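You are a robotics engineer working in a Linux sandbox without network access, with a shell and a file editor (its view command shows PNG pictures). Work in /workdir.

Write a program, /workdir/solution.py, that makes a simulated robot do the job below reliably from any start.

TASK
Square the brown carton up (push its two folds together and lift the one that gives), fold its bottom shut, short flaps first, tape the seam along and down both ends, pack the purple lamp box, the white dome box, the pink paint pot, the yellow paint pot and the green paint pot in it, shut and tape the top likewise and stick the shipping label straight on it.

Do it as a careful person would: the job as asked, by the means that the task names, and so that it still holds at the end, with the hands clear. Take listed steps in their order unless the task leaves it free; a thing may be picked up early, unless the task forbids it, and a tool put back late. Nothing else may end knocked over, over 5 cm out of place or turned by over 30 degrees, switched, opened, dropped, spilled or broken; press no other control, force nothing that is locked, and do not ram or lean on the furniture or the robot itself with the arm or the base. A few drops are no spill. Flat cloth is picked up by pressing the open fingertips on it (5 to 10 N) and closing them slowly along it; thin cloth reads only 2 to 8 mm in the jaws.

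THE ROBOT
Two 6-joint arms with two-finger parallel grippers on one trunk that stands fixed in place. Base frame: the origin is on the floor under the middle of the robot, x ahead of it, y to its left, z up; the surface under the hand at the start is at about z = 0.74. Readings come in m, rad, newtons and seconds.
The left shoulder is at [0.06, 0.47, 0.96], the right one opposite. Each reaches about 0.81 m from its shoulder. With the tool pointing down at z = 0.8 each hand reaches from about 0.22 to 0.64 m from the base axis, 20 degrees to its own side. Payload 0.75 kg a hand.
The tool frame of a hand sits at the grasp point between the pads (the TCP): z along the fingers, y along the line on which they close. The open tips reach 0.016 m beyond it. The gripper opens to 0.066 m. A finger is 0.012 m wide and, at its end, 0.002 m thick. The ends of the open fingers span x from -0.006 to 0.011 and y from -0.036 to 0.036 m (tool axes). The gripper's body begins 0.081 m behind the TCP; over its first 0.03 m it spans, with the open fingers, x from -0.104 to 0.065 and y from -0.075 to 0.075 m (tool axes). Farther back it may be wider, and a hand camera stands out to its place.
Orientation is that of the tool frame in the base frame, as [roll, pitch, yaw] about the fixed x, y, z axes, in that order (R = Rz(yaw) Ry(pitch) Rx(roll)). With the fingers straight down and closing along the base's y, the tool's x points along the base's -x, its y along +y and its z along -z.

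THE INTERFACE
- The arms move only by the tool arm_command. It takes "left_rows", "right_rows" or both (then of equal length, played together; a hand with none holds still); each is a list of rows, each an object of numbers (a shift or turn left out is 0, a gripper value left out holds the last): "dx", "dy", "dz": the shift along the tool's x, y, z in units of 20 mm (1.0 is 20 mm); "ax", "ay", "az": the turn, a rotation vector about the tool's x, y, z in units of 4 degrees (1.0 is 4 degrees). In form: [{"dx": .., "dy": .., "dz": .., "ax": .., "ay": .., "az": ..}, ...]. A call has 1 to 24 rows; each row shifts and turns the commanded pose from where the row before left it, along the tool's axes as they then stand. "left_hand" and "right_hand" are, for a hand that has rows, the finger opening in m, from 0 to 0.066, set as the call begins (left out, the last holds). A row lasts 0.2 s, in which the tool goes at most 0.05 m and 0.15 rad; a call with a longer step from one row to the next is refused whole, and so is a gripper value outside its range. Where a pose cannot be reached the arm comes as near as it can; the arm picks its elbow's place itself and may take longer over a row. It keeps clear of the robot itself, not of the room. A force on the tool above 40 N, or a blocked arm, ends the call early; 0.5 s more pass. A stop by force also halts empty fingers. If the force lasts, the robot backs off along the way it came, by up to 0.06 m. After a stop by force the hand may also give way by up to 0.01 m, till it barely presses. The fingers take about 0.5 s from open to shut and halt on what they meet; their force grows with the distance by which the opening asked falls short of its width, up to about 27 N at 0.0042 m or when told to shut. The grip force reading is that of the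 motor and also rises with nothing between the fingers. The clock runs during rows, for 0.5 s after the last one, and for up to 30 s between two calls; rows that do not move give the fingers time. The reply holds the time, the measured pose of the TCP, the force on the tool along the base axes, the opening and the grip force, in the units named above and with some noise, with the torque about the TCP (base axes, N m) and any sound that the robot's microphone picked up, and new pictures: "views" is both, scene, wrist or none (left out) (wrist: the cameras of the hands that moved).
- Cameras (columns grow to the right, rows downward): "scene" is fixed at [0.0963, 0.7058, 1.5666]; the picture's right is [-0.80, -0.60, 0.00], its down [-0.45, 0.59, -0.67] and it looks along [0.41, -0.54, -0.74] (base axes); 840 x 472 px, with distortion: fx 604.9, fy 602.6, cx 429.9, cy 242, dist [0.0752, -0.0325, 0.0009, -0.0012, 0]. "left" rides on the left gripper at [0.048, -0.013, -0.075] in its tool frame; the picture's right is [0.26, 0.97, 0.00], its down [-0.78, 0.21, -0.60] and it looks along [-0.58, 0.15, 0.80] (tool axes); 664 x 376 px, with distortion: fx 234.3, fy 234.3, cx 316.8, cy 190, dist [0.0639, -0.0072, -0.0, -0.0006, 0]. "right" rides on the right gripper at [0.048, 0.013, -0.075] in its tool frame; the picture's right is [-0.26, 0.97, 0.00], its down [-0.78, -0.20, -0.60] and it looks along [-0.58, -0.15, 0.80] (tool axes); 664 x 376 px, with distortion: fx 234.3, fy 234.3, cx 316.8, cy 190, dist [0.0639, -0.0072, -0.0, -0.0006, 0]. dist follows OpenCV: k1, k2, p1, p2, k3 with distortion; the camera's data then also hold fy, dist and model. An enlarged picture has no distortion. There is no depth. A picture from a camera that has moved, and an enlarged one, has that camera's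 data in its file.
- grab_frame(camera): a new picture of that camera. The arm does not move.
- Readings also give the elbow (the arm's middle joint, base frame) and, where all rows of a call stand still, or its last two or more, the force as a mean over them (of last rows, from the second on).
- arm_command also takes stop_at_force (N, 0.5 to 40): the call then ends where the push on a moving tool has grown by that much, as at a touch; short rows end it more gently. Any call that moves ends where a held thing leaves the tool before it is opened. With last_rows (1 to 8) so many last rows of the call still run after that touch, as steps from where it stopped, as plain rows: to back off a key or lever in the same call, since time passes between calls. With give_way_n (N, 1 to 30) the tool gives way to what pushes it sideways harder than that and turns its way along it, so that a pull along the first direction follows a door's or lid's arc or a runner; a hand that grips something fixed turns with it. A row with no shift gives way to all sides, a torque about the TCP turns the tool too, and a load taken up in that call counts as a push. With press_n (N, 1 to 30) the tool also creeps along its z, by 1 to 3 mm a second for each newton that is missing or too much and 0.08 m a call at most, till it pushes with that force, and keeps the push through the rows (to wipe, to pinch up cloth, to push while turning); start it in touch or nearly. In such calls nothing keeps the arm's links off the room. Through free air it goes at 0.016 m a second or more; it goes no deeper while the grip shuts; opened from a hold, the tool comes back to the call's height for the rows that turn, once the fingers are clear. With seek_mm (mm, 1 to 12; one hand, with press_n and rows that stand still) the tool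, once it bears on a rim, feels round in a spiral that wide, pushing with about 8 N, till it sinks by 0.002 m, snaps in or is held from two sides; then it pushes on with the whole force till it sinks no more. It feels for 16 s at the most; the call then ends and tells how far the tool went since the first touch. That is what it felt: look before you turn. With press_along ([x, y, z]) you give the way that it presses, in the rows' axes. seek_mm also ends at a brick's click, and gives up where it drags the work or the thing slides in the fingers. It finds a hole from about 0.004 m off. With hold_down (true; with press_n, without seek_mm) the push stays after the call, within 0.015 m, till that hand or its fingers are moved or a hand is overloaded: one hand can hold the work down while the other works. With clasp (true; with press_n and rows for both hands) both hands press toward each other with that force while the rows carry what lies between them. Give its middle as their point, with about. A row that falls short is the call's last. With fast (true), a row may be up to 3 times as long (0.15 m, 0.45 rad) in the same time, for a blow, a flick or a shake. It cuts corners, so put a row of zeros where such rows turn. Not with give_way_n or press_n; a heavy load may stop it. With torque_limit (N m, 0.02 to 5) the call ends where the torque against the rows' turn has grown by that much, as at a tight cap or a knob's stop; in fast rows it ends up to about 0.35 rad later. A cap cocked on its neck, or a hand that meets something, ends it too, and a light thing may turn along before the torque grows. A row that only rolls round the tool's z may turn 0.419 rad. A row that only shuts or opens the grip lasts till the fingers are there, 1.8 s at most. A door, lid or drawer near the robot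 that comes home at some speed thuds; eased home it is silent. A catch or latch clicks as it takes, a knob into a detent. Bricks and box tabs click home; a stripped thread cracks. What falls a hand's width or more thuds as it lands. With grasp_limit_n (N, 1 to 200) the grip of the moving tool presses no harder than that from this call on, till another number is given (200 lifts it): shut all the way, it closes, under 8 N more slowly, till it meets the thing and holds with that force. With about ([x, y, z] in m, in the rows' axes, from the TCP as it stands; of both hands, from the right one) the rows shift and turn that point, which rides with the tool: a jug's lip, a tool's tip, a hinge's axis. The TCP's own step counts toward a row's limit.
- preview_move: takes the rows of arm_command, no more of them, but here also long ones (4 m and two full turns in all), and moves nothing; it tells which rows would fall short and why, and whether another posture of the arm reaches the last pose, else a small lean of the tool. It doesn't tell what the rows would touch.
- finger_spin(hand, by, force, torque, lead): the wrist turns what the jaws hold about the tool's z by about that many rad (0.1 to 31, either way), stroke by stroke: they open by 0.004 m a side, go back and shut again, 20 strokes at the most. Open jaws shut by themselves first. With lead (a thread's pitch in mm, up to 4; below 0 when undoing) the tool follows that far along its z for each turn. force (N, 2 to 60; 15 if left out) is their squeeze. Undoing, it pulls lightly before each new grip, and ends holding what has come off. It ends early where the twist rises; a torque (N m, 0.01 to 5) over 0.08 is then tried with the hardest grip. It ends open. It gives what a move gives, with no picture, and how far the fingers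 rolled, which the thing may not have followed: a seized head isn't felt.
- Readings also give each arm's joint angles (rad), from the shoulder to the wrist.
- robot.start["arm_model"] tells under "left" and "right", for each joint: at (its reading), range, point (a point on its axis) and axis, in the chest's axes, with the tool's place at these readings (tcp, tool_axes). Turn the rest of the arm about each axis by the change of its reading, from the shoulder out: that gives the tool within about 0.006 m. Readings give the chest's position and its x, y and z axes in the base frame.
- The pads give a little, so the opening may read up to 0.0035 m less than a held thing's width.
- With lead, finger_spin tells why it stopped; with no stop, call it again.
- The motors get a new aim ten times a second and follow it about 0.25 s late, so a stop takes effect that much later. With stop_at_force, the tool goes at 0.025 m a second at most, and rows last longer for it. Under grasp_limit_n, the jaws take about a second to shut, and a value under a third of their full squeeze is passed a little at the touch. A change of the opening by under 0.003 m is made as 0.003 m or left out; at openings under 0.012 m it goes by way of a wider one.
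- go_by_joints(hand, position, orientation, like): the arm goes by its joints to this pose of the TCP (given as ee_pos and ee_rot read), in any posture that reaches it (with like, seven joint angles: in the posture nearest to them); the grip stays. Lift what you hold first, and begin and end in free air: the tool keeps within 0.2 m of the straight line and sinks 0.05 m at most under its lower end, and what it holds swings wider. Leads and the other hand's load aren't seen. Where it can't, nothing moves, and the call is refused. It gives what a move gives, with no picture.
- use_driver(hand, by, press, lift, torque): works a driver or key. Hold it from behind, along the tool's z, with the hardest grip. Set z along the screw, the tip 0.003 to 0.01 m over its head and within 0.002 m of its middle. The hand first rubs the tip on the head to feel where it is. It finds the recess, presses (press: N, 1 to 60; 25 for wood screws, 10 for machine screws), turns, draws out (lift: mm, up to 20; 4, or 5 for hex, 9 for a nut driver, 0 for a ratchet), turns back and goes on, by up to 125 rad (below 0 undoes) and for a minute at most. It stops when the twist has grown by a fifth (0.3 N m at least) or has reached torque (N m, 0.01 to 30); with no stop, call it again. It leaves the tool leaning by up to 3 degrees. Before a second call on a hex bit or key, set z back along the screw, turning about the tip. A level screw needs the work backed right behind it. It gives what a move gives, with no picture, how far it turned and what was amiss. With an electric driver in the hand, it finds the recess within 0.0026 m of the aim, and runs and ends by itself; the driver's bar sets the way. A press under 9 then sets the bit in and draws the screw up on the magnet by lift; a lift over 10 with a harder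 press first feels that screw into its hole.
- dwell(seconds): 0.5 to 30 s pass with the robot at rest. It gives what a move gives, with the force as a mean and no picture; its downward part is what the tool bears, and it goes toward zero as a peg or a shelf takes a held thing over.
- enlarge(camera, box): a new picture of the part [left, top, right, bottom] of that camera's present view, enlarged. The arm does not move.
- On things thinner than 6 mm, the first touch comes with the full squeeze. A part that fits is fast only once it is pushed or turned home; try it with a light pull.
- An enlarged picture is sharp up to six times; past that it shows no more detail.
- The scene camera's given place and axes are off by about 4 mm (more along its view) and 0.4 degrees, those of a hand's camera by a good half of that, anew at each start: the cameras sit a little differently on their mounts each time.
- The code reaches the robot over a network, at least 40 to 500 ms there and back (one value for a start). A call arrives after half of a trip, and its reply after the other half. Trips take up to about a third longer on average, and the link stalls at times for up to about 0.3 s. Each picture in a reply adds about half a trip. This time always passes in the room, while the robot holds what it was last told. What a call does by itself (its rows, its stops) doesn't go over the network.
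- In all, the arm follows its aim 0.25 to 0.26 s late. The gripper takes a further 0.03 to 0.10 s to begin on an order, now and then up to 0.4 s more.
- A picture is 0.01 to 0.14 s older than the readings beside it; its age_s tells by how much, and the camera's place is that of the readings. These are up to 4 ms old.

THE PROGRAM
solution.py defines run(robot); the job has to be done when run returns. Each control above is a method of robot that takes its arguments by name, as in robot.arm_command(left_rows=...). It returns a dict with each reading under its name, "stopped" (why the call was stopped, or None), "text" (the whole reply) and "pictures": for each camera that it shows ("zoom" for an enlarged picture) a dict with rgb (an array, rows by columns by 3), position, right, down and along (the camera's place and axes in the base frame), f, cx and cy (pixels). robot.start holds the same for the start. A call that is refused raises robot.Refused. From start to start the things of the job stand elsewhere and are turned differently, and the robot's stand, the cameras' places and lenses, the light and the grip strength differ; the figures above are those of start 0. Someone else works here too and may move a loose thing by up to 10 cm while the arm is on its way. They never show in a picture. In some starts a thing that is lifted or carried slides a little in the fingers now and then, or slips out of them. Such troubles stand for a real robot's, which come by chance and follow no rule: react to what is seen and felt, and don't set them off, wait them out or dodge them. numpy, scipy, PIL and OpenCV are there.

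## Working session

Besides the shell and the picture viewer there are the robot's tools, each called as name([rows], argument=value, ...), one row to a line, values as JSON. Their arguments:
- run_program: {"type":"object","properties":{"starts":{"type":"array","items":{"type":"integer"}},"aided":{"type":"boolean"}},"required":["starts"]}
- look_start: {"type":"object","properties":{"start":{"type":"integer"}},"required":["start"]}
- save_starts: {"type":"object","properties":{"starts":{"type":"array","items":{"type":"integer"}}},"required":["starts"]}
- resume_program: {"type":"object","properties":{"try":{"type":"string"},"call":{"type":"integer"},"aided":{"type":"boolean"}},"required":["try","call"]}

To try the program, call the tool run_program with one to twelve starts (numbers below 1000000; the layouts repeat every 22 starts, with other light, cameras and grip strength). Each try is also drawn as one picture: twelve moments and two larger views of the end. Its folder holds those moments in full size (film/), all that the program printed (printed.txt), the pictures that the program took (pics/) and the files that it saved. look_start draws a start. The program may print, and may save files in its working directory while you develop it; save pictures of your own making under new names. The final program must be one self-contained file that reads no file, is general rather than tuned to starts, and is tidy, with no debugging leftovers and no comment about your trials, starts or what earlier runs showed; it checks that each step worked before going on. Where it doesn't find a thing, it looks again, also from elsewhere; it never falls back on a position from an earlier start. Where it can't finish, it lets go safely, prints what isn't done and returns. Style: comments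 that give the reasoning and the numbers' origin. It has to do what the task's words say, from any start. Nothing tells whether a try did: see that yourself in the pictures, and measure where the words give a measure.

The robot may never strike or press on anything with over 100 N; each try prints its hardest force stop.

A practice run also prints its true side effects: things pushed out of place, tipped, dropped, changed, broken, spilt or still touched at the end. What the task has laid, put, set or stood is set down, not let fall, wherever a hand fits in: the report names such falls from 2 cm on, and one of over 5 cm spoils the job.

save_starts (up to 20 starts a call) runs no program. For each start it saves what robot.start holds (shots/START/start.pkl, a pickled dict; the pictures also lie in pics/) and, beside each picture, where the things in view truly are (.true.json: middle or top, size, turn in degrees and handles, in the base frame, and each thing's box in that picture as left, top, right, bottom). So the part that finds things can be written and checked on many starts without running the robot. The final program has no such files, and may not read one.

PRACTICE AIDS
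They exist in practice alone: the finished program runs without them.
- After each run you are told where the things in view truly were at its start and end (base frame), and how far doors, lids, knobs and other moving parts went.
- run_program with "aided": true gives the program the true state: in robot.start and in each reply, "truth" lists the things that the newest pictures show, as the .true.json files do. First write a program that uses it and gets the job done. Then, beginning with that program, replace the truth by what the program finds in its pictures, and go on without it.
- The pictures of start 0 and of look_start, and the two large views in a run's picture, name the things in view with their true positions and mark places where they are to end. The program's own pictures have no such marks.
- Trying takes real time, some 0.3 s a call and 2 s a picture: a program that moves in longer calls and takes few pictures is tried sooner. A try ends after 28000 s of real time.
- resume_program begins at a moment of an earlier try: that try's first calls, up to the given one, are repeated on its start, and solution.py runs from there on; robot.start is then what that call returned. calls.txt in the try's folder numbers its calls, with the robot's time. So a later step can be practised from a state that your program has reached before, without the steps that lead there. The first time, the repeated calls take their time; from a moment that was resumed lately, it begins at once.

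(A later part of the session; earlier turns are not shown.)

```bash
cd /workdir && cat src/f_see.py src/g_cell.py
```

```text
# ---------------------------------------------------------- finding things
# A thing is known by the colour and the outline of its top. Sizes (mm) are measured on pictures.

SIZES = {"lamp": (105, 36, 32), "dome": (52, 52, 40), "pink": (46, 46, 40), "yellow": (46, 46, 40),
         "green": (46, 46, 40), "label": (76, 114, 0)}
HEIGHTS = {"gun": 0.029, "label": 0.075, **{name: SIZES[name][2] / 2000 for name in ("lamp", "dome", "pink", "yellow", "green")}}
SYMMETRY = {"lamp": 180, "dome": 90, "pink": 10, "yellow": 10, "green": 10, "label": 180, "gun": 360}
# Hue (degrees), how far it may be off, and the least saturation. The other things are white.
COLOURS = {"pink": (-23, 14, 0.3), "yellow": (48, 9, 0.42), "green": (136, 25, 0.24), "lamp": (270, 22, 0.16), "gun": (2, 9, 0.25)}


def rectangle(x, y, top, drop):
    """An outline as rows of point, outward direction and the depth of the side below it."""
    rows = []
    for out in (X, Y, -X, -Y):
        along = np.cross(Z, out)
        half = vec(np.ptp(x), np.ptp(y), 0) / 2000
        length = abs(along @ half) - 0.004
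        for t in np.linspace(-length, length, int(length / 0.004) + 3):
            rows.append(np.r_[vec(np.mean(x), np.mean(y), top) / 1000 + out * half + along * t, out, drop / 1000])
    return np.array(rows)


def circle(x, y, top, radius):
    out = turn(Z, np.arange(0, 360, 15)) @ X
    return np.c_[(vec(x, y, top) + out * radius) / 1000, out, np.zeros(len(out))]


OUTLINES = {name: rectangle((-a / 2, a / 2), (-b / 2, b / 2), c / 2, c) for name, (a, b, c) in SIZES.items()}
OUTLINES.update({pot: circle(0, 0, 20, 16.5) for pot in ("pink", "yellow", "green")})
OUTLINES["gun"] = np.r_[rectangle((-153, -23.5), (-28.5, -6), 16, 42), circle(35, 9.3, 26, 35.5)]
ANCHORS = {"gun": vec(-0.088, -0.017, 0)}        # the gun's coloured patch is its handle


def likeness(view, name):
    """A picture that steps up by about 1 from the surroundings to a thing's colour."""
    rgb = cv2.GaussianBlur(view.rgb.astype(np.float32) / 255, (0, 0), 0.7)
    if name not in COLOURS:
        return np.log(np.maximum(rgb.min(2), 0.2)) / 0.4
    hue, spread, least = COLOURS[name]
    h, s, v = cv2.split(cv2.cvtColor(rgb, cv2.COLOR_RGB2HSV))
    near = (spread - np.abs((h - hue + 180) % 360 - 180)) / 4
    return 1.5 * np.clip(np.min([near + 0.5, (s - least) / 0.16 + 0.5, (v - 0.18) / 0.1], axis=0), 0, 1)


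def patches(view, name, image, height):
    """The middles of the patches in a picture that could be this thing, with its middle at that height."""
    top, found = height + OUTLINES[name][0, 2], []
    area = 0.003 if name == "gun" else np.prod(np.ptp(OUTLINES[name][:, :2], axis=0))
    for level in [0.7] if name in COLOURS else np.log([0.8, 0.62, 0.48]) / 0.4:
        mask = cv2.morphologyEx((image > level).astype(np.uint8), cv2.MORPH_OPEN, np.ones((2, 2)))
        for contour in cv2.findContours(mask, cv2.RETR_EXTERNAL, cv2.CHAIN_APPROX_SIMPLE)[0]:
            hull = cv2.convexHull(contour)[:, 0]
            if len(hull) > 3 and (view.rays(hull)[:, 2] < -0.1).all():
                (x, y), sides, _ = cv2.minAreaRect(view.at_height(hull, top)[:, :2].astype(np.float32))
                if (0.3 < np.prod(sides) / area < 4 and 0.19 < x < 0.8 and abs(y) < 0.8
                        and all(np.hypot(x - p[0], y - p[1]) > 0.01 for p in found)):
                    found.append(vec(x, y, height))
    return found


def contrast(view, image, outline, poses, width):
    """For each pose, how much of the outline has the colour just within it and not just without."""
    points, out = poses[:, None](outline[:, :3]), apply(poses.R[:, None], outline[:, 3:6])
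    # A side that faces the camera may have the colour too, so there the thing ends at the side's foot.
    faced = ((view.pose.p - points) * out).sum(-1) > 0
    inner, outer = (view.sample(image, view.project(p.reshape(-1, 3))).reshape(faced.shape) for p in (
        points - out * width, points + out * width - Z * (faced * outline[:, 6])[..., None]))
    return np.tanh(np.nan_to_num(inner - outer)).mean(1)


def fit_thing(view, image, name, middle):
    """The pose near this middle at which the thing's outline fits best, and how well (0 to 1)."""
    outline, anchor = OUTLINES[name], ANCHORS.get(name, np.zeros(3))
    pixel = np.linalg.norm(middle - view.pose.p) / view.focal[0]
    yaw, yaws = 0.0, np.arange(0, SYMMETRY[name], 6.0) if SYMMETRY[name] > 10 else np.zeros(1)
    for step in (0.005, 0.002, 0.001, 0.0005):
        dx, dy, turns = grid(np.arange(-3, 4) * step, np.arange(-3, 4) * step, yaw + yaws)
        poses = Pose(middle + np.c_[dx, dy, 0 * dx], turn(Z, turns))
        best = contrast(view, image, outline, poses * Pose(-anchor), max(step, pixel)).argmax()
        middle, yaw, yaws = poses.p[best], turns[best], np.arange(-3, 4) * step * 300 * (len(yaws) > 1)
    if name == "label":
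        yaw = yaw % 180 - 180         # its free end, along its -y, is the one toward the robot
    pose = Pose(middle, turn(Z, yaw)) * Pose(-anchor)
    return contrast(view, image, outline, pose[None], max(0.002, 1.5 * pixel))[0], pose


def find_thing(name, views, last=None):
    """The thing's pose from the view that shows it best, or None. It is likelier to be near its last pose."""
    best, height = (0.5, None), last.p[2] if last else TABLE + HEIGHTS[name]
    for view in views:
        image = likeness(view, name)
        for middle in patches(view, name, image, height) + ([last(ANCHORS.get(name, np.zeros(3)))] if last else []):
            fit, pose = fit_thing(view, image, name, middle)
            best = max(best, (fit - (last.gap(pose)[0] if last else 0), pose), key=lambda found: found[0])
    if last and best[1]:
        alike = best[1] * Pose(R=turn(Z, np.arange(0, 360, SYMMETRY[name])))
        return alike[np.argmax(alike.R[:, :, 0] @ last.R[:, 0])]
    return best[1]


def find_notice(views):
    """The foot of the instruction sheet that stands at the back of the table: 420 mm of white edge."""
    edge = np.array([(0, y, 0, -1, 0, 0, 0) for y in np.linspace(-0.205, 0.205, 30)])
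    x, y, yaw = grid(np.arange(0.55, 0.95, 0.005), np.arange(-0.2, 0.21, 0.02), np.arange(-20, 21, 2))
    poses = Pose(np.c_[x, y, 0 * x + TABLE], turn(Z, yaw))
    fits = np.max([contrast(view, likeness(view, "notice"), edge, poses, 0.005) for view in views], axis=0)
    return poses[fits.argmax()] if fits.max() > 0.5 else None


# ------------------------------------------------------- finding the carton

class Silhouette:
    """A view's card-coloured pixels, redrawn as a small picture without distortion round a point."""
    SIZE, FIELD = 256, 0.3            # pixels, and metres to either side of that point

    def __init__(self, view, middle, arms):
        self.eye = Pose(view.pose.p, axes_zy(middle - view.pose.p, -Z))
        self.focal = self.SIZE / 2 * np.linalg.norm(middle - view.pose.p) / self.FIELD
        row, column = grid(*[(np.arange(self.SIZE) - self.SIZE / 2) / self.focal] * 2)
        uv = view.project(self.eye(np.c_[column, row, 0 * row + 1])).reshape(self.SIZE, self.SIZE, 2).astype(np.float32)
        # Card in deep shade cannot be told from the arms, and where an arm is the card may be hidden.
        layers = np.dstack([(brownness(view.rgb) - 0.25) / 0.4, (view.rgb.max(2) - 45.0) / 20]).clip(0, 1).astype(np.float32)
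        self.card, lit = cv2.split(cv2.remap(cv2.GaussianBlur(layers, (0, 0), 0.4 * view.focal[0] / self.focal), uv, None, cv2.INTER_LINEAR))
        front = [slab for slab in arms if np.linalg.norm(slab.pose.p - self.eye.p) < np.linalg.norm(middle - self.eye.p) + 0.15]
        self.known = cv2.erode(lit, np.ones((3, 3))) * np.maximum(self.card, cv2.dilate(self.draw(front), np.ones((5, 5))) == 0)

    def draw(self, slabs, fine=3):
        picture = np.zeros((self.SIZE * fine,) * 2, np.uint8)
        for corners in self.eye.inv()(np.array([slab.corners() for slab in slabs]).reshape(-1, 8, 3)):
            if corners[:, 2].min() > 0.02:
                uv = (corners[:, :2] / corners[:, 2:] * self.focal + self.SIZE / 2 + 0.5) * fine - 0.5
                cv2.fillConvexPoly(picture, cv2.convexHull(np.rint(uv * 16).astype(np.int32)), 255, cv2.LINE_8, 4)
        return cv2.resize(picture, (self.SIZE,) * 2, interpolation=cv2.INTER_AREA).astype(np.float32) / 255

    def misfit(self, slabs, blur):
        difference = cv2.GaussianBlur(((self.draw(slabs) - self.card) * self.known).astype(np.float32), (0, 0), blur)
        return difference[::int(blur), ::int(blur)].ravel() * int(blur)


def fit_carton(carton, silhouettes, free):
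    """Slide, turn and shear the carton and swing its free flaps till it covers just the card in the pictures.

    Returns it, with the share of its area that does not agree with them."""
    def varied(x):
        pose = carton.pose.turned(Z, x[2], carton.middle.p).shifted((x[0] / 1000, x[1] / 1000, 0))
        return Carton(pose, carton.opened + x[3] * shears, carton.flaps).folded(
            {flap: carton.flaps[flap] + angle for flap, angle in zip(free, x[4:])})

    def misfit(x, blur):
        slabs = varied(x).slabs()
        return np.concatenate([silhouette.misfit(slabs, blur) for silhouette in silhouettes])

    shears = carton.opened > FLAT and carton.flaps["front", -1] < 45       # a shut bottom holds the tube square
    x, steps = np.zeros(4 + len(free)), np.r_[2, 2, 0.8, 1, [2] * len(free)]
    stiffness = np.r_[0.001, 0.001, 0.003, 0.1, [0.02] * len(free)]       # a weak pull toward what is expected
    for blur in (12, 12, 8, 8, 5, 0, 3, 3, 1.5, 1.5):
        if not blur:
            # A flap that is far from where it should be gives no slope to follow, so each is tried all round.
            for k, flap in enumerate(free, 4):
                tries = np.r_[x[k], np.arange(-70, 100, 15) - carton.flaps[flap]]
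                x[k] = min(tries, key=lambda a: np.sum(misfit(np.r_[x[:k], a, x[k + 1:]], 3) ** 2) + stiffness[k] * a * a)
            continue
        now = misfit(x, blur)
        slopes = np.array([misfit(x + step, blur) - misfit(x - step, blur) for step in np.diag(steps)]) / (2 * steps[:, None])
        held = stiffness + (np.arange(len(x)) > 2) * 100 * (blur > 5)
        x -= np.linalg.solve(slopes @ slopes.T + np.diag(held), slopes @ now + stiffness * x)
    slabs = varied(x).slabs()
    drawn = [silhouette.draw(slabs) * silhouette.known for silhouette in silhouettes]
    return varied(x), sum((d * (1 - s.card)).sum() for d, s in zip(drawn, silhouettes)) / (sum(d.sum() for d in drawn) + 1)


# ------------------------------------------------------------ the work cell

ITEMS = ("lamp", "dome", "pink", "yellow", "green")

GUN = [block((-153, -22), (-29, -6), (-22, 18)), block((-17, 91), (-28, 46), (-29, 29)),
       block((0, 74), (-45, 63), (-29, 29)), block((-40, 95), (-47, 20), (-29, -25)),
       block((80, 122), (-56, 20), (-29, 27)), block((116, 152), (-66, -27), (-29, 27))]
ROLLER, ROLLER_RADIUS = vec(0.140, -0.054, 0), 0.012
PARTS = {name: [Slab(Pose(), np.array(size) / 2000)] for name, size in SIZES.items()}
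PARTS["gun"] = GUN
PARTS["feeder"] = [block((-60, 60), (-33, 85), (-75, -1))]       # in the frame of its label
PARTS["notice"] = [block((0, 100), (-215, 215), (0, 300), Pose(R=turn(Y, 15)))]
PARTS.update({pot: [Slab(Pose(R=turn(Z, a)), (0.023, 0.0095, 0.02)) for a in (0, 45, 90, 135)] for pot in ("pink", "yellow", "green")})


def placed(pose, slabs):
    return [Slab(pose * slab.pose, slab.half, slab.name) for slab in slabs]


def leanings(most=60, step=10, spin=15):
    """Tool axes that lean up to `most` degrees any way from straight down, at any roll."""
    a, b, roll = grid(np.arange(-most, most + 1, step), np.arange(-most, most + 1, step), np.arange(0, 360, spin))
    near = np.hypot(a, b) <= most
    return from_rotvec(np.radians(np.c_[a, b, 0 * a][near])) @ turn(Z, roll[near]) @ DOWN


def tip_at(point, R):
    return Pose(point - R @ TIP, R)


def touching(point, push, R, opening=0.0):
    """The tool's pose when the foremost corner of its fingertips just touches a face."""
    corner = 0.0055 * np.abs(R[..., 0] @ push) + (opening / 2 + 0.002) * np.abs(R[..., 1] @ push)
    return tip_at(point - corner[..., None] * push, R)


def lookouts(hand):
    """Postures from which a hand's camera sees its side of the table."""
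    side = vec(1, -SENSE[hand], 1)
    return [postures(hand, viewing(hand, p * side, target * side, roll))[0]
            for p, target, roll in (((0.36, 0.36, 1.0), (0.5, 0.38, TABLE), 0), ((0.42, 0.3, 1.02), (0.47, 0.5, TABLE), -70))]


GUN_GRIP = tip_at(vec(-0.034, -0.017, -0.019), turn(Y, -12) @ DOWN @ turn(Z, 180))


class Cell(Rig):
    """The robot with what it knows of the things round it."""

    def __init__(self, robot):
        super().__init__(robot)
        self.blank()

    def blank(self):
        self.things = {}
        self.packed = []
        self.carton = None
        self.room = list(ROOM)
        self.gun_held = GUN_GRIP.inv()
        self.heard = ""

    def obstacles(self, hand, without=(), other_arm=True):
        slabs = self.room + [slab for name, pose in self.things.items() if name not in without
                             for slab in placed(pose, PARTS[name])]
        if self.carton and "carton" not in without:
            slabs = slabs + [slab for slab in self.carton.slabs() if slab.name not in without]
        if other_arm:
            other = self.left if hand == "right" else self.right
            slabs = slabs + self.sweep(other.hand, other.q, max(other.width, 0.02), other.load)
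        return slabs

    @staticmethod
    def sweep(hand, q, opening, load=()):
        """The boxes that an arm fills at these postures."""
        shape = Shape.arm(hand, q, opening, load)
        return [Slab(Pose(p, R), half) for ps, Rs in zip(shape.p, shape.R) for p, R, half in zip(ps, Rs, shape.half)]

    def gaps(self, hand, slabs, opening, load=None, tips=0):
        """A function that tells how near an arm comes to these boxes, or to itself, at postures."""
        fixed, load = Shape.of(slabs), self.arms[hand].load if load is None else load

        def least(q):
            shape = Shape.arm(hand, q, opening, load, tips)
            return np.minimum(shape.gaps(fixed, 0.04), self_gaps(shape))
        return least

    def go(self, hand, q, opening=None, speed=0.2, spin=38, without=()):
        """Take an arm to a posture by a clear way."""
        arm = self.arms[hand]
        arm.trim = np.zeros(6)
        widest = max(self.opening(hand), opening or 0)
        way = route(arm, q, self.gaps(hand, self.obstacles(hand, without), widest))
        self.travel(hand, way, speed=speed, spin=spin, widths={hand: opening})

    def resting(self, hand):
        """A raised posture in which the arm hides least of the table from the scene camera."""
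        eye = self.scene.given.p
        table = np.stack(grid(np.arange(0.28, 0.66, 0.06), np.arange(-0.56, 0.57, 0.07), [TABLE]), -1)
        station = np.stack(grid(np.arange(0.24, 0.61, 0.06), np.arange(-0.18, 0.19, 0.06), [0.8, 1.0]), -1)

        def cost(q):
            slabs = self.sweep(hand, q, OPEN)
            hidden = np.any([slab.crossed(eye, np.r_[table, station], 0.01) for slab in slabs], axis=0)
            return hidden.sum() - 8 * q[0] - 5 * q[1] + 1000 * (min(slab.distance(eye[None])[0] for slab in slabs) < 0.12)
        return min((vec(waist, lean, 1.5 - lean, 0, 1.4, 0) for waist in np.arange(-1.4, 0.3, 0.2) for lean in (-0.3, -0.55, -0.8)), key=cost)

    def park(self, hand, opening=None):
        if np.abs(self.arms[hand].q - self.rests[hand]).max() > 0.2:
            self.go(hand, self.rests[hand], opening)

    def look_from(self, hand, q):
        return self.view(hand, self.move(**{hand: q}, speed=0.2, hold=1, views="wrist")["pictures"][hand])

    def table_views(self):
        return [self.look("scene", block((220, 750), sorted((k * -40, k * 680)), (740, 800)).corners()) for k in (1, -1)]

    def survey(self):
        """Calibrate the arms on the flat carton and find everything on the table."""
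        self.rests = {hand: self.resting(hand) for hand in HANDS}
        for hand in HANDS:
            self.jump(hand, self.arms[hand].q - [0, 0.02, 0, 0, 0, 0])
        for _ in range(3):
            self.move(self.rests["left"], self.rests["right"], speed=0.2)
            whole = self.look("scene")
            place = find_flat_carton(whole)
            if place is None:
                self.rests = {hand: q - [0.3, 0, 0, 0, 0, 0] for hand, q in self.rests.items()}
                continue
            middle = vec(*place[:2], TABLE + 0.01)
            views = [self.look("scene", Slab(Pose(middle), (0.2, 0.27, 0)).corners())]
            sides = [whole] + self.table_views()
            for hand in HANDS:
                views += [self.look_from(hand, q) for q in calibration_postures(self.arms[hand], middle)]
                sides += [self.look_from(hand, q) for q in lookouts(hand)]
                self.move(**{hand: self.rests[hand]}, speed=0.2)
            reads = {hand: arm.q - arm.offset for hand, arm in self.arms.items()}
            calibration = Calibration(self, views, place)
            shares = calibration.fit((45, 30, 18, 10, 5, 3))
            calibration.views = views = views + sides
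            calibration.use(calibration.x)
            found = {name: find_thing(name, views[::-1]) for name in OUTLINES}
            for name in ("pink", "yellow", "green", "dome", "label"):
                if found[name]:
                    fits = [(view, *fit_thing(view, likeness(view, name), name, found[name].p)) for view in views
                            if view.inside(view.project(found[name].p), 10).all()]
                    top = Z * OUTLINES[name][0, 2]
                    calibration.tie(found[name].p[2] + top[2], [(view, pose.p + top) for view, fit, pose in fits if fit > 0.78])
            log("ties", [len(seen) for _, seen in calibration.sightings], calibration.disagreement().std(), np.round(shares, 2))
            calibration.fit((3, 3))
            log("ties", calibration.disagreement().std(), np.round(calibration.x * calibration.SPREAD, 4))
            self.carton = calibration.use(calibration.x)
            for hand, arm in self.arms.items():
                arm.q = reads[hand] + arm.offset
            self.views = views
            # All views agree on the carton unless it was moved meanwhile.
            if shares.min() > 0.25:
                break
        else:
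            raise Trouble("the flat carton was not found")
        self.things = {"notice": notice for notice in [find_notice(sides)] if notice}
        for name in OUTLINES:
            self.things[name] = find_thing(name, sides) or find_thing(name, views) or self.search(name)
        self.things["feeder"] = self.things["label"]
        self.bound_table()

    def bound_table(self):
        """The table reaches at least as far toward the robot as the things that stand on it."""
        feet = [slab for name in (*ITEMS, "feeder") for slab in placed(self.things[name], PARTS[name])]
        self.edge = min([slab.corners()[:, 0].min() for slab in feet] + [slab.corners()[:, 0].min() + 0.015 for slab in self.carton.slabs()])

    def silhouette(self, view):
        arms = [slab for hand in HANDS for slab in self.sweep(
            hand, view.read[hand] + self.arms[hand].offset, view.opening[hand], self.arms[hand].load)]
        return Silhouette(view, self.carton.middle.p, arms)

    def see_carton(self):
        """Measure the carton anew, with the angles of its long upper flaps once it stands."""
        free = [(wall, self.carton.end_up) for wall in LONG_WALLS] if self.carton.stands else []
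        views = [self.look("scene", Slab(Pose(self.carton.middle.p), (0.26, 0.32, 0.14)).corners())]
        carton, misfit = fit_carton(self.carton, [self.silhouette(view) for view in views], free)
        self.saw(views, carton, misfit, free)
        if misfit > 0.05:
            raise Trouble("the carton is not as it should be")
        self.carton = carton

    def confirm_carton(self):
        """Make sure, just before touching it, that the carton is still where the hands were sent."""
        expected = self.carton
        self.see_carton()
        distance, angle = expected.middle.gap(self.carton.middle)
        if distance > 0.008 or angle > 3:
            raise Trouble("the carton was moved")
        self.carton = expected

    def search(self, name, last=None):
        """Look for a thing from everywhere."""
        for hand in HANDS:
            self.park(hand)
        found = find_thing(name, self.table_views(), last)
        for hand in HANDS[::-1] if last and last.p[1] < 0 else HANDS:
            for q in lookouts(hand):
                if not found:
                    self.go(hand, q)
                    found = find_thing(name, [self.look(hand)], last)
            self.park(hand)
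        if not found:
            raise Trouble(f"the {name} was not found")
        return found

    def see_thing(self, name, hand):
        """Measure a thing anew with the camera of the hand that is about to take it. Returns its shift."""
        last = self.things[name]
        seen = find_thing(name, [self.look(hand)], last)
        self.saw_thing(name, seen)
        self.things[name] = seen or self.search(name, last)
        distance, angle = last.gap(self.things[name])
        if not seen or distance > 0.01 or angle > 8:
            raise Trouble(f"the {name} was moved")
        return seen * last.inv()

    def look_round(self):
        """With the hands out of the way, see where the carton and the loose things are by now."""
        for hand in HANDS:
            self.park(hand)
        self.see_carton()
        views = self.table_views()
        for name in OUTLINES:
            if name in self.things and name not in self.packed:
                last = self.things[name]
                seen = find_thing(name, views, last)
                self.saw_round(name, seen)
                if seen and last.gap(seen)[0] > 0.012:
                    self.things[name] = seen
        self.things["feeder"] = self.things.get("label", self.things["feeder"])

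    def settle(self, hand):
        """Take out what the joints still lack of their aim."""
        arm = self.arms[hand]
        for _ in range(3):
            if self.at(hand).gap(arm.aim)[0] < 0.0015:
                break
            arm.trim = np.clip(arm.trim + 0.9 * (arm.q - self.joints(hand)), -0.03, 0.03)
            self.play({hand: [arm.q] * 2})

    def bears(self, hand):
        """The torque from outside on each joint, told by how far it is held off its aim."""
        return (self.joints(hand) - self.arms[hand].q) / GIVE
```

```bash
cd /workdir && cat src/h_carry.py src/i_square.py
```

```text
# ------------------------------------------------------- moving the goods

WORK_SPACE = [block((200, 640), (-220, 250), (740, 800))]
# For each of the goods its place on the carton's floor and where it comes down (mm, along and across
# the seam), and its turns. The short flaps swing in to 54 mm from the middle while they are creased.
SLOTS = {"lamp": ((-36, -30), (-29, -20), (90,)), "dome": ((24, -57), (29, -47), (0,)), "pink": ((18, -6), (26, 6), (0,)),
         "yellow": ((26, 42), (29, 53), (0,)), "green": ((-27, 58), (-32, 54), (0,))}
GRIP_DEPTH = 0.013                # the fingertips go this far below a thing's top; higher up the fingers are thick


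class Carrying(Cell):

    def plan_carry(self, name, goals, price, aside, leans):
        """The best hand, opening and grip to move a thing to one of these poses, and the tracks at both ends."""
        width, height = np.array(SIZES[name][1:]) / 1000
        spins = Pose(R=turn(Z, np.arange(0, 360, SYMMETRY[name])))
        which, spin = grid(np.arange(len(goals.p)), np.arange(len(spins.p)))
        picks, places, found = self.things[name] * spins, goals[which] * spins[spin], []
        for hand in HANDS:
            arm, others = self.arms[hand], self.obstacles(hand, [name], other_arm=False)
            fingers, body = (self.gaps(hand, others, width + 0.006, tips=tips) for tips in (0, len(FINGER)))
            for lean, play in zip(*grid(leans, [0.02, 0.01])):
                grip, opening = tip_at(Z * (height / 2 - GRIP_DEPTH), turn(Y, lean) @ DOWN), min(width + play, OPEN)
                take, put, empty = picks * grip, places * grip, self.gaps(hand, others, opening, tips=1)
                try:
                    _, pick, one = best_track(arm, stack([take.shifted(Z * 0.06), take]), lambda q, k: crowding(empty(q), 0.001, 0.012))
                    _, place, two = best_track(arm, stack([put.shifted(aside + Z * up) for up in (self.headroom(), 0.04, 0)] + [put]),
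                                               lambda q, k: crowding(fingers(q), -0.005, 0.004) / 3 + crowding(body(q), 0.002, 0.016),
                                               np.resize(price, len(goals.p))[which], near=pick[1])
                    found.append((one + two + (lean / 30) ** 2 - 200 * play, hand, opening, grip, pick, place))
                    log("  carry", name, hand, lean, round(one, 2), round(two, 2))
                except Trouble:
                    pass
        if not found:
            raise Trouble(f"neither hand can move the {name}")
        return min(found, key=lambda f: f[0])[1:]

    def headroom(self):
        return 0.14 if self.carton.stands else 0.06

    def holds(self, hand, name, width):
        """Make sure that a thing of this width is in the jaws. The pads give by up to 3.5 mm."""
        if not -0.006 < self.opening(hand) - width < 0.004:
            raise Trouble(f"the {name} is not in the {hand} hand as it should be")

    def carry(self, name, goals, price=0.0, aside=np.zeros(3), leans=range(-40, 41, 10)):
        """Move a thing to the best of these poses; it comes down `aside` of it, and slides into it."""
        hand, opening, grip, pick, place = self.plan_carry(name, goals, price, aside, leans)
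        arm, width = self.arms[hand], SIZES[name][1] / 1000
        self.park(OTHER[hand])
        self.go(hand, pick[0], opening)
        take = self.see_thing(name, hand) * forward(hand, pick[1])
        self.move(**{hand: take}, speed=0.08)
        self.settle(hand)
        self.grip(hand, 0.0)
        self.held(hand, name, "gripped")
        self.holds(hand, name, width)
        last = self.things.pop(name)
        arm.load, arm.weight = placed(grip.inv(), PARTS[name]), (0.6, TIP)
        try:
            self.move(**{hand: take.shifted(Z * 0.06)}, speed=0.1)
            self.held(hand, name, "lifted")
            self.holds(hand, name, width)
            self.go(hand, place[0])
            self.held(hand, name, "over")
            self.holds(hand, name, width)
            goal = forward(hand, place[-1])
            self.move(**{hand: goal.shifted(aside + Z * 0.045)}, speed=0.1)
            self.settle(hand)
            self.move(**{hand: [goal.shifted(aside + Z * 0.007), goal.shifted(Z * 0.004), goal]}, speed=0.04)
            self.held(hand, name, "placed")
            self.holds(hand, name, width)
            last = goal * grip.inv()
        finally:
            self.things[name] = last
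            arm.load, arm.weight = [], (0.0, TIP)
        self.grip(hand, width + 0.007)
        self.move(**{hand: [goal.shifted(Z * 0.05), forward(hand, place[0])]}, speed=0.1)
        return hand

    def clear(self, space):
        """Set aside those of the goods that stand in this space."""
        space = Shape.of([slab for slab in space if slab.corners()[:, 2].min() < TABLE + 0.06])

        def room(name, poses, others):
            parts = Shape.of(PARTS[name])
            return Shape(poses[:, None](parts.p), poses.R[:, None] @ parts.R, parts.half).gaps(others, 0.06)
        for name in sorted(set(ITEMS) - set(self.packed), key=lambda name: -abs(self.things[name].p[1])):
            here = self.things[name]
            if room(name, here[None], space)[0] > 0.012:
                continue
            x, y, yaw = grid(np.arange(self.edge + 0.03, 0.62, 0.015), np.arange(0.2, 0.56, 0.015) * np.sign(here.p[1]),
                             np.arange(0, SYMMETRY[name], 30))
            spots = Pose(np.c_[x, y, 0 * x + here.p[2]], turn(Z, yaw))
            half = np.abs(spots.R[:, 0]) @ SIZES[name] / 2000
            price = (crowding(room(name, spots, space), 0.015, 0.03) + 4 * np.linalg.norm(spots.p - here.p, axis=1)
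                     + crowding(room(name, spots, Shape.of(self.obstacles("left", (name, "carton"), other_arm=False)[1:])), 0.015, 0.055) / 3
                     + np.where(x - half > self.edge, 0, np.inf))
            best = np.argsort(price)[:6]
            log("clear", name, here.p, spots.p[best[0]], price[best[0]])
            self.carry(name, spots[best], price[best], leans=(-20, 0, 20))

    def pack(self, name):
        (x, y), way_down, yaws = SLOTS[name]
        deck, yaws = self.carton.deck, np.array(yaws)
        goals = deck * Pose((x / 1000, y / 1000, 2 * BOARD - 2 * DECK + SIZES[name][2] / 2000), turn(Z, yaws))
        hand = self.carry(name, goals, ((yaws - yaws.mean()) / 10) ** 2, deck.R @ vec(*np.subtract(way_down, (x, y)), 0) / 1000)
        seen = find_thing(name, [self.look(hand)], self.things[name])
        self.saw_thing(name, seen)
        self.things[name] = seen or self.things[name]
        self.packed.append(name)


# ----------------------------------------------------------------- squaring
# The flat carton stands open by only 2 degrees, which leaves a push on its folds a lever of
# 3.5 mm, and that only if each fingertip bears with an edge, level with the crease, and the finger
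# leans away above it. The left fold's crease is 4 mm over the table, the right one's 10 mm.

TOE, HEEL = vec(-0.0023, 0, 0.016), vec(0.0092, 0, 0.016)     # the corners of the shut fingertips
PAD = vec(0.0035, -OPEN / 2, 0.016)                           # the edge of one open finger's pad
OVERBENT = 135                    # the creases' stop; they keep all but about 42 degrees of a bend that is held


def on_folds(carton, angle, share):
    """The carton's frame and both tools' poses once it stands open by this angle.

    The left fold makes `share` of the way by which the two folds come together."""
    a = np.radians(angle)
    frame = carton.pose * Pose(np.multiply.outer(share, X) * WIDE * (max(np.cos(a), 0) - max(np.cos(np.radians(carton.opened)), 0)))
    # With its heel on the table the left tip's toe meets the crease; it leans further to keep off the rising wall.
    left = np.radians(np.interp(angle, (FLAT, 21, 65, 90), (24, 27, 38, 48)))
    R = axes_zx((-np.sin(left), -np.cos(left), 0), X)
    toe = vec(LONG / 2 + BOARD * np.sin(a), (HEEL - TOE)[0] * np.sin(left) - BOARD, 0)
    right = np.radians(np.interp(angle, (FLAT, 60, 88, 100), (20, 44, 44, 35)))
    S = axes_zy((np.sin(right), -np.cos(right), 0), X)
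    crease = vec(-LONG / 2 - WIDE * np.cos(a), WIDE * np.sin(a), 0)
    return frame, frame * Pose(toe - R @ TOE, R), frame * Pose(crease - S @ PAD, S)


class Squaring(Carrying):

    def plan_squaring(self, may_slide=True):
        """The carton's frame on its way to a place with room, the left fold's share, and each arm's track."""
        carton, fixed = self.carton, self.obstacles("left", ("carton", *ITEMS), other_arm=False)[1:]
        shifts, turns = (np.arange(-8, 9) * 0.015, np.arange(-4, 5) * 7.0) if may_slide else ([0.0], [0.0])
        dx, dy, yaw, share = grid(shifts, shifts, turns, [0.1, 0.4, 0.7, 1.0])
        ways = stack([carton.pose.turned(Z, yaw * t, carton.middle.p).shifted(np.c_[dx, dy, 0 * dx] * t) for t in np.linspace(0, 1, 5)])
        slid = Carton(ways[:, -1], carton.opened)
        tube = on_folds(slid, 90, share)[0]
        middle = tube(Y * WIDE / 2)
        # Standing it up is easiest from about 0.48 m straight ahead.
        price = (((middle[:, 0] - 0.48) / 0.05) ** 2 + (middle[:, 1] / 0.07) ** 2 + (tube.R[:, 0, 0] / 0.4) ** 2
                 + 5 * np.hypot(dx, dy) + np.abs(yaw) / 50 + np.any([dx, dy, yaw], 0))
        price[middle[:, 0] < self.edge + 0.1] = np.inf
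        angles = np.maximum((0, 35, 65, 90, OVERBENT), carton.opened)
        stages = [on_folds(slid, angle, share) for angle in angles]

        def carton_gaps(poses, angle):
            local = Shape.of(Carton(Pose(), angle).slabs())
            return Shape(poses[:, None](local.p), poses.R[:, None] @ local.R, local.half).gaps(Shape.of(fixed), 0.02)
        # It may lie against a neighbour at first, but must not come any nearer to one.
        sliding = [carton_gaps(ways[:, step], carton.opened) for step in range(5)]
        price += crowding(np.min(sliding, 0), min(sliding[0][0], 0.01) - 0.002, min(sliding[0][0], 0.015))
        price += crowding(np.min([carton_gaps(stage[0], angle) for stage, angle in zip(stages[2:], angles[2:])], 0), 0.002, 0.015)
        tracks = {}
        for k, (hand, opening, count) in enumerate((("left", 0, 4), ("right", OPEN, 5)), 1):
            ready = stages[0][k].shifted(-SENSE[hand] * 0.012 * stages[0][0].R[..., 0])
            gaps = self.gaps(hand, fixed, opening)
            tracks[hand], price = all_tracks(self.arms[hand], stack([ready.shifted(Z * 0.06), ready] + [stage[k] for stage in stages[1:count]]),
                                             lambda q, step: crowding(gaps(q), 0.005, 0.02), price)
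        best = np.argmin(price)
        if not np.isfinite(price[best]):
            raise Trouble("there is no room to square the carton")
        log("squaring", dx[best], dy[best], yaw[best], share[best], price[best])
        return ways[best], share[best], {hand: track[best] for hand, track in tracks.items()}

    def plan_slide(self, way):
        """Tracks with which both hands, pressed on the flat carton over its lowest wall, lead it along a way."""
        tracks, room = {}, self.obstacles("left", ("carton", *ITEMS), other_arm=False)
        for hand, spot in (("left", (0.07, 0.0057, 0)), ("right", (-0.09, 0.0099, 0))):
            R = leanings(40, 10, 30)
            R = R[SENSE[hand] * R[:, :, 2] @ way.R[0, :, 0] > 0.15]
            steps = [way[k] * way[0].inv() * touching(way[0](spot), -Z, R) for k in range(len(way.p))]
            steps = [steps[0].shifted(Z * 0.05)] + steps + [steps[-1].shifted(Z * 0.05)]
            gaps = [self.gaps(hand, room + (self.sweep("left", tracks["left"][k], 0) if tracks else []), 0, tips=4) for k in range(len(steps))]
            tracks[hand] = best_track(self.arms[hand], stack(steps), lambda q, k: crowding(gaps[k](q)), 3 * (1 + R[:, 2, 2]))[1]
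        return tracks

    def slide_flat(self, way):
        tracks = self.plan_slide(way)
        for hand in HANDS:
            self.go(hand, tracks[hand][0], 0.0)
        self.confirm_carton()
        # The fingertips grip card far better than card grips the table.
        pressed = [[self.arms[hand].pressing(q, -7 * Z) for q in tracks[hand][1:-1]] for hand in HANDS]
        self.move(*([tracks[hand][1], track[0]] for hand, track in zip(HANDS, pressed)), speed=0.05, hold=1)
        self.move(*(track[1:] for track in pressed), speed=0.05, spin=12, hold=1)
        self.move(*(self.at(hand).shifted(Z * 0.05) for hand in HANDS), speed=0.08)
        self.carton = Carton(way[-1], self.carton.opened)
        self.see_carton()

    def bear(self, stops, hands=HANDS, **options):
        """Lead the fingertips through stops: the carton's angle, the squeeze between its folds
        (below zero: how many mm they stand off), and the right tip's push down along its wall."""
        ways = {hand: [] for hand in hands}
        for angle, squeeze, down in stops:
            frame, left, right = on_folds(self.carton, angle, self.share)
            line = unit(left(TOE) - right(PAD))
            wall = frame.R @ turn(Z, -angle) @ X
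            if len(hands) == 1:
                line = frame.R @ turn(Z, 90 - angle) @ X
            push, off = max(squeeze, 0) * line, min(squeeze, 0) * line / 1000
            for hand, pose, force, point in (("left", left.shifted(-off * [1, 1, 0]), -push * [1, 1, 0] - 2 * Z, TOE),
                                             ("right", right.shifted(off), push + down * wall, PAD)):
                if hand in hands:
                    arm = self.arms[hand]
                    ways[hand].append(arm.pressing(arm.solve(pose.shifted(Z * self.level[hand]), (ways[hand] or [arm.q])[-1]), force, point))
        self.move(**ways, **{"speed": 0.05, "spin": 20, "hold": 1, **options})
        return np.linalg.norm(self.at("left")(TOE) - self.at("right")(PAD))

    def meet_folds(self, tracks, above):
        """Bring the fingertips to the folds, the right one `above` its crease."""
        ready = {hand: forward(hand, track[1]) for hand, track in tracks.items()}
        # A touch of the table tells each arm's error in height.
        lowest = {"left": HEEL, "right": PAD}
        touch = [ready[hand].shifted(Z * (TABLE - ready[hand](lowest[hand])[2])) for hand in HANDS]
        self.move(*([pose.shifted(Z * 0.006), pose.shifted(-Z * 0.005)] for pose in touch), speed=0.04, hold=1)
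        self.level = {hand: self.at(hand)(lowest[hand])[2] + 0.0002 - TABLE for hand in HANDS}
        wanted = ready["right"](PAD)[2] + self.level["right"] + above
        log("level", self.level)
        self.level["right"] += above
        for _ in range(4):
            self.move(right=ready["right"].shifted(Z * (self.level["right"] - 0.004)), speed=0.05)
            self.bear([(self.carton.opened, -10, 0), (self.carton.opened, 4, 0)], speed=0.025)
            error = self.at("right")(PAD)[2] - wanted
            log("height", round(error * 1000, 2), self.at("left")(TOE)[2] - self.level["left"])
            if abs(error) < 0.0005:
                break
            self.level["right"] -= error
            self.bear([(self.carton.opened, -10, 0)])

    def break_open(self, tracks):
        """Push the folds together and lift the right one till it gives."""
        start = self.carton.opened
        for above, force in ((0, 24), (0.001, 27), (-0.001, 27), (0.002, 28), (-0.002, 28), (0, 30)):
            self.meet_folds(tracks, above)
            flat = self.bear([(start, 15, 0)])
            self.bear([(start, force, 0), (8, force, 0)], speed=0.025, hold=2)
            self.note("lifted")
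            # If it gave, its folds have come 6.6 mm nearer at 21 degrees; if not, it has only tilted.
            nearer = flat - self.bear([(14, force - 4, 0), (21, 15, 0)], speed=0.04)
            log("nearer", nearer)
            self.note("21")
            if nearer > 0.0035:
                return
            self.bear([(14, 12, 0), (start, 10, 0), (start, -12, 0)])
        raise Trouble("the carton does not open")

    def open_up(self, share, tracks):
        """Raise the carton to square and beyond, and hold it there till its creases have set."""
        self.share, self.level, start = share, dict.fromkeys(HANDS, 0.0), self.carton.opened
        for hand, opening in zip(HANDS, (0.0, OPEN)):
            self.go(hand, tracks[hand][0], opening)
        self.confirm_carton()
        if start < 15:
            self.break_open(tracks)
        else:
            self.bear([(start, -12, 0)])
        self.bear([(a, np.interp(a, (21, 65), (14, 7)), np.interp(a, (65, 90), (0, 12))) for a in np.linspace(max(start, 28), 90, 10)])
        self.carton = Carton(on_folds(self.carton, 90, share)[0], 90.0)
        self.note("90")
        # Pressed down along its wall, the carton stays put with the right hand alone.
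        self.bear([(90, 3, 15)], ["right"])
        self.move(left=self.at("left") * Pose(-Z * 0.07), speed=0.08)
        self.park("left")
        self.bear([(a, 3.5, np.interp(a, (90, 100, 120), (15, 11, 5))) for a in np.linspace(95, OVERBENT + 1, 9)], ["right"])
        self.note("135")
        self.call("dwell", seconds=18)
        # The tip leaves the fold while that still presses on it, or it would drag it too far back.
        self.bear([(128, 0, 4), (118, 0, 2), (108, 0, 0)], ["right"])
        self.note("108")
        self.move(right=self.at("right").shifted(Z * 0.04 - 0.03 * self.carton.pose.R[:, 0]), speed=0.05)
        self.park("right")

    def square(self):
        way, share, tracks = self.plan_squaring(may_slide=self.carton.opened < 15)
        sliding = max(way[0].gap(way[-1])) > 1e-6
        sweep = [slab for k in range(len(way.p)) for slab in Carton(way[k]).slabs()]
        sweep += Carton(on_folds(Carton(way[-1], self.carton.opened), OVERBENT, share)[0], OVERBENT).slabs() + WORK_SPACE
        for hand, opening in zip(HANDS, (0, OPEN)):
            sweep += self.sweep(hand, np.r_[tracks[hand], self.plan_slide(way)[hand]] if sliding else tracks[hand], opening)
        self.clear(sweep)
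        self.save("cleared")
        if sliding:
            self.slide_flat(way)
            way, share, tracks = self.plan_squaring(may_slide=False)
        self.save("flat")
        self.open_up(share, tracks)
        self.see_carton()
        if self.carton.opened < 86:
            raise Trouble("the carton sprang back too far")
```

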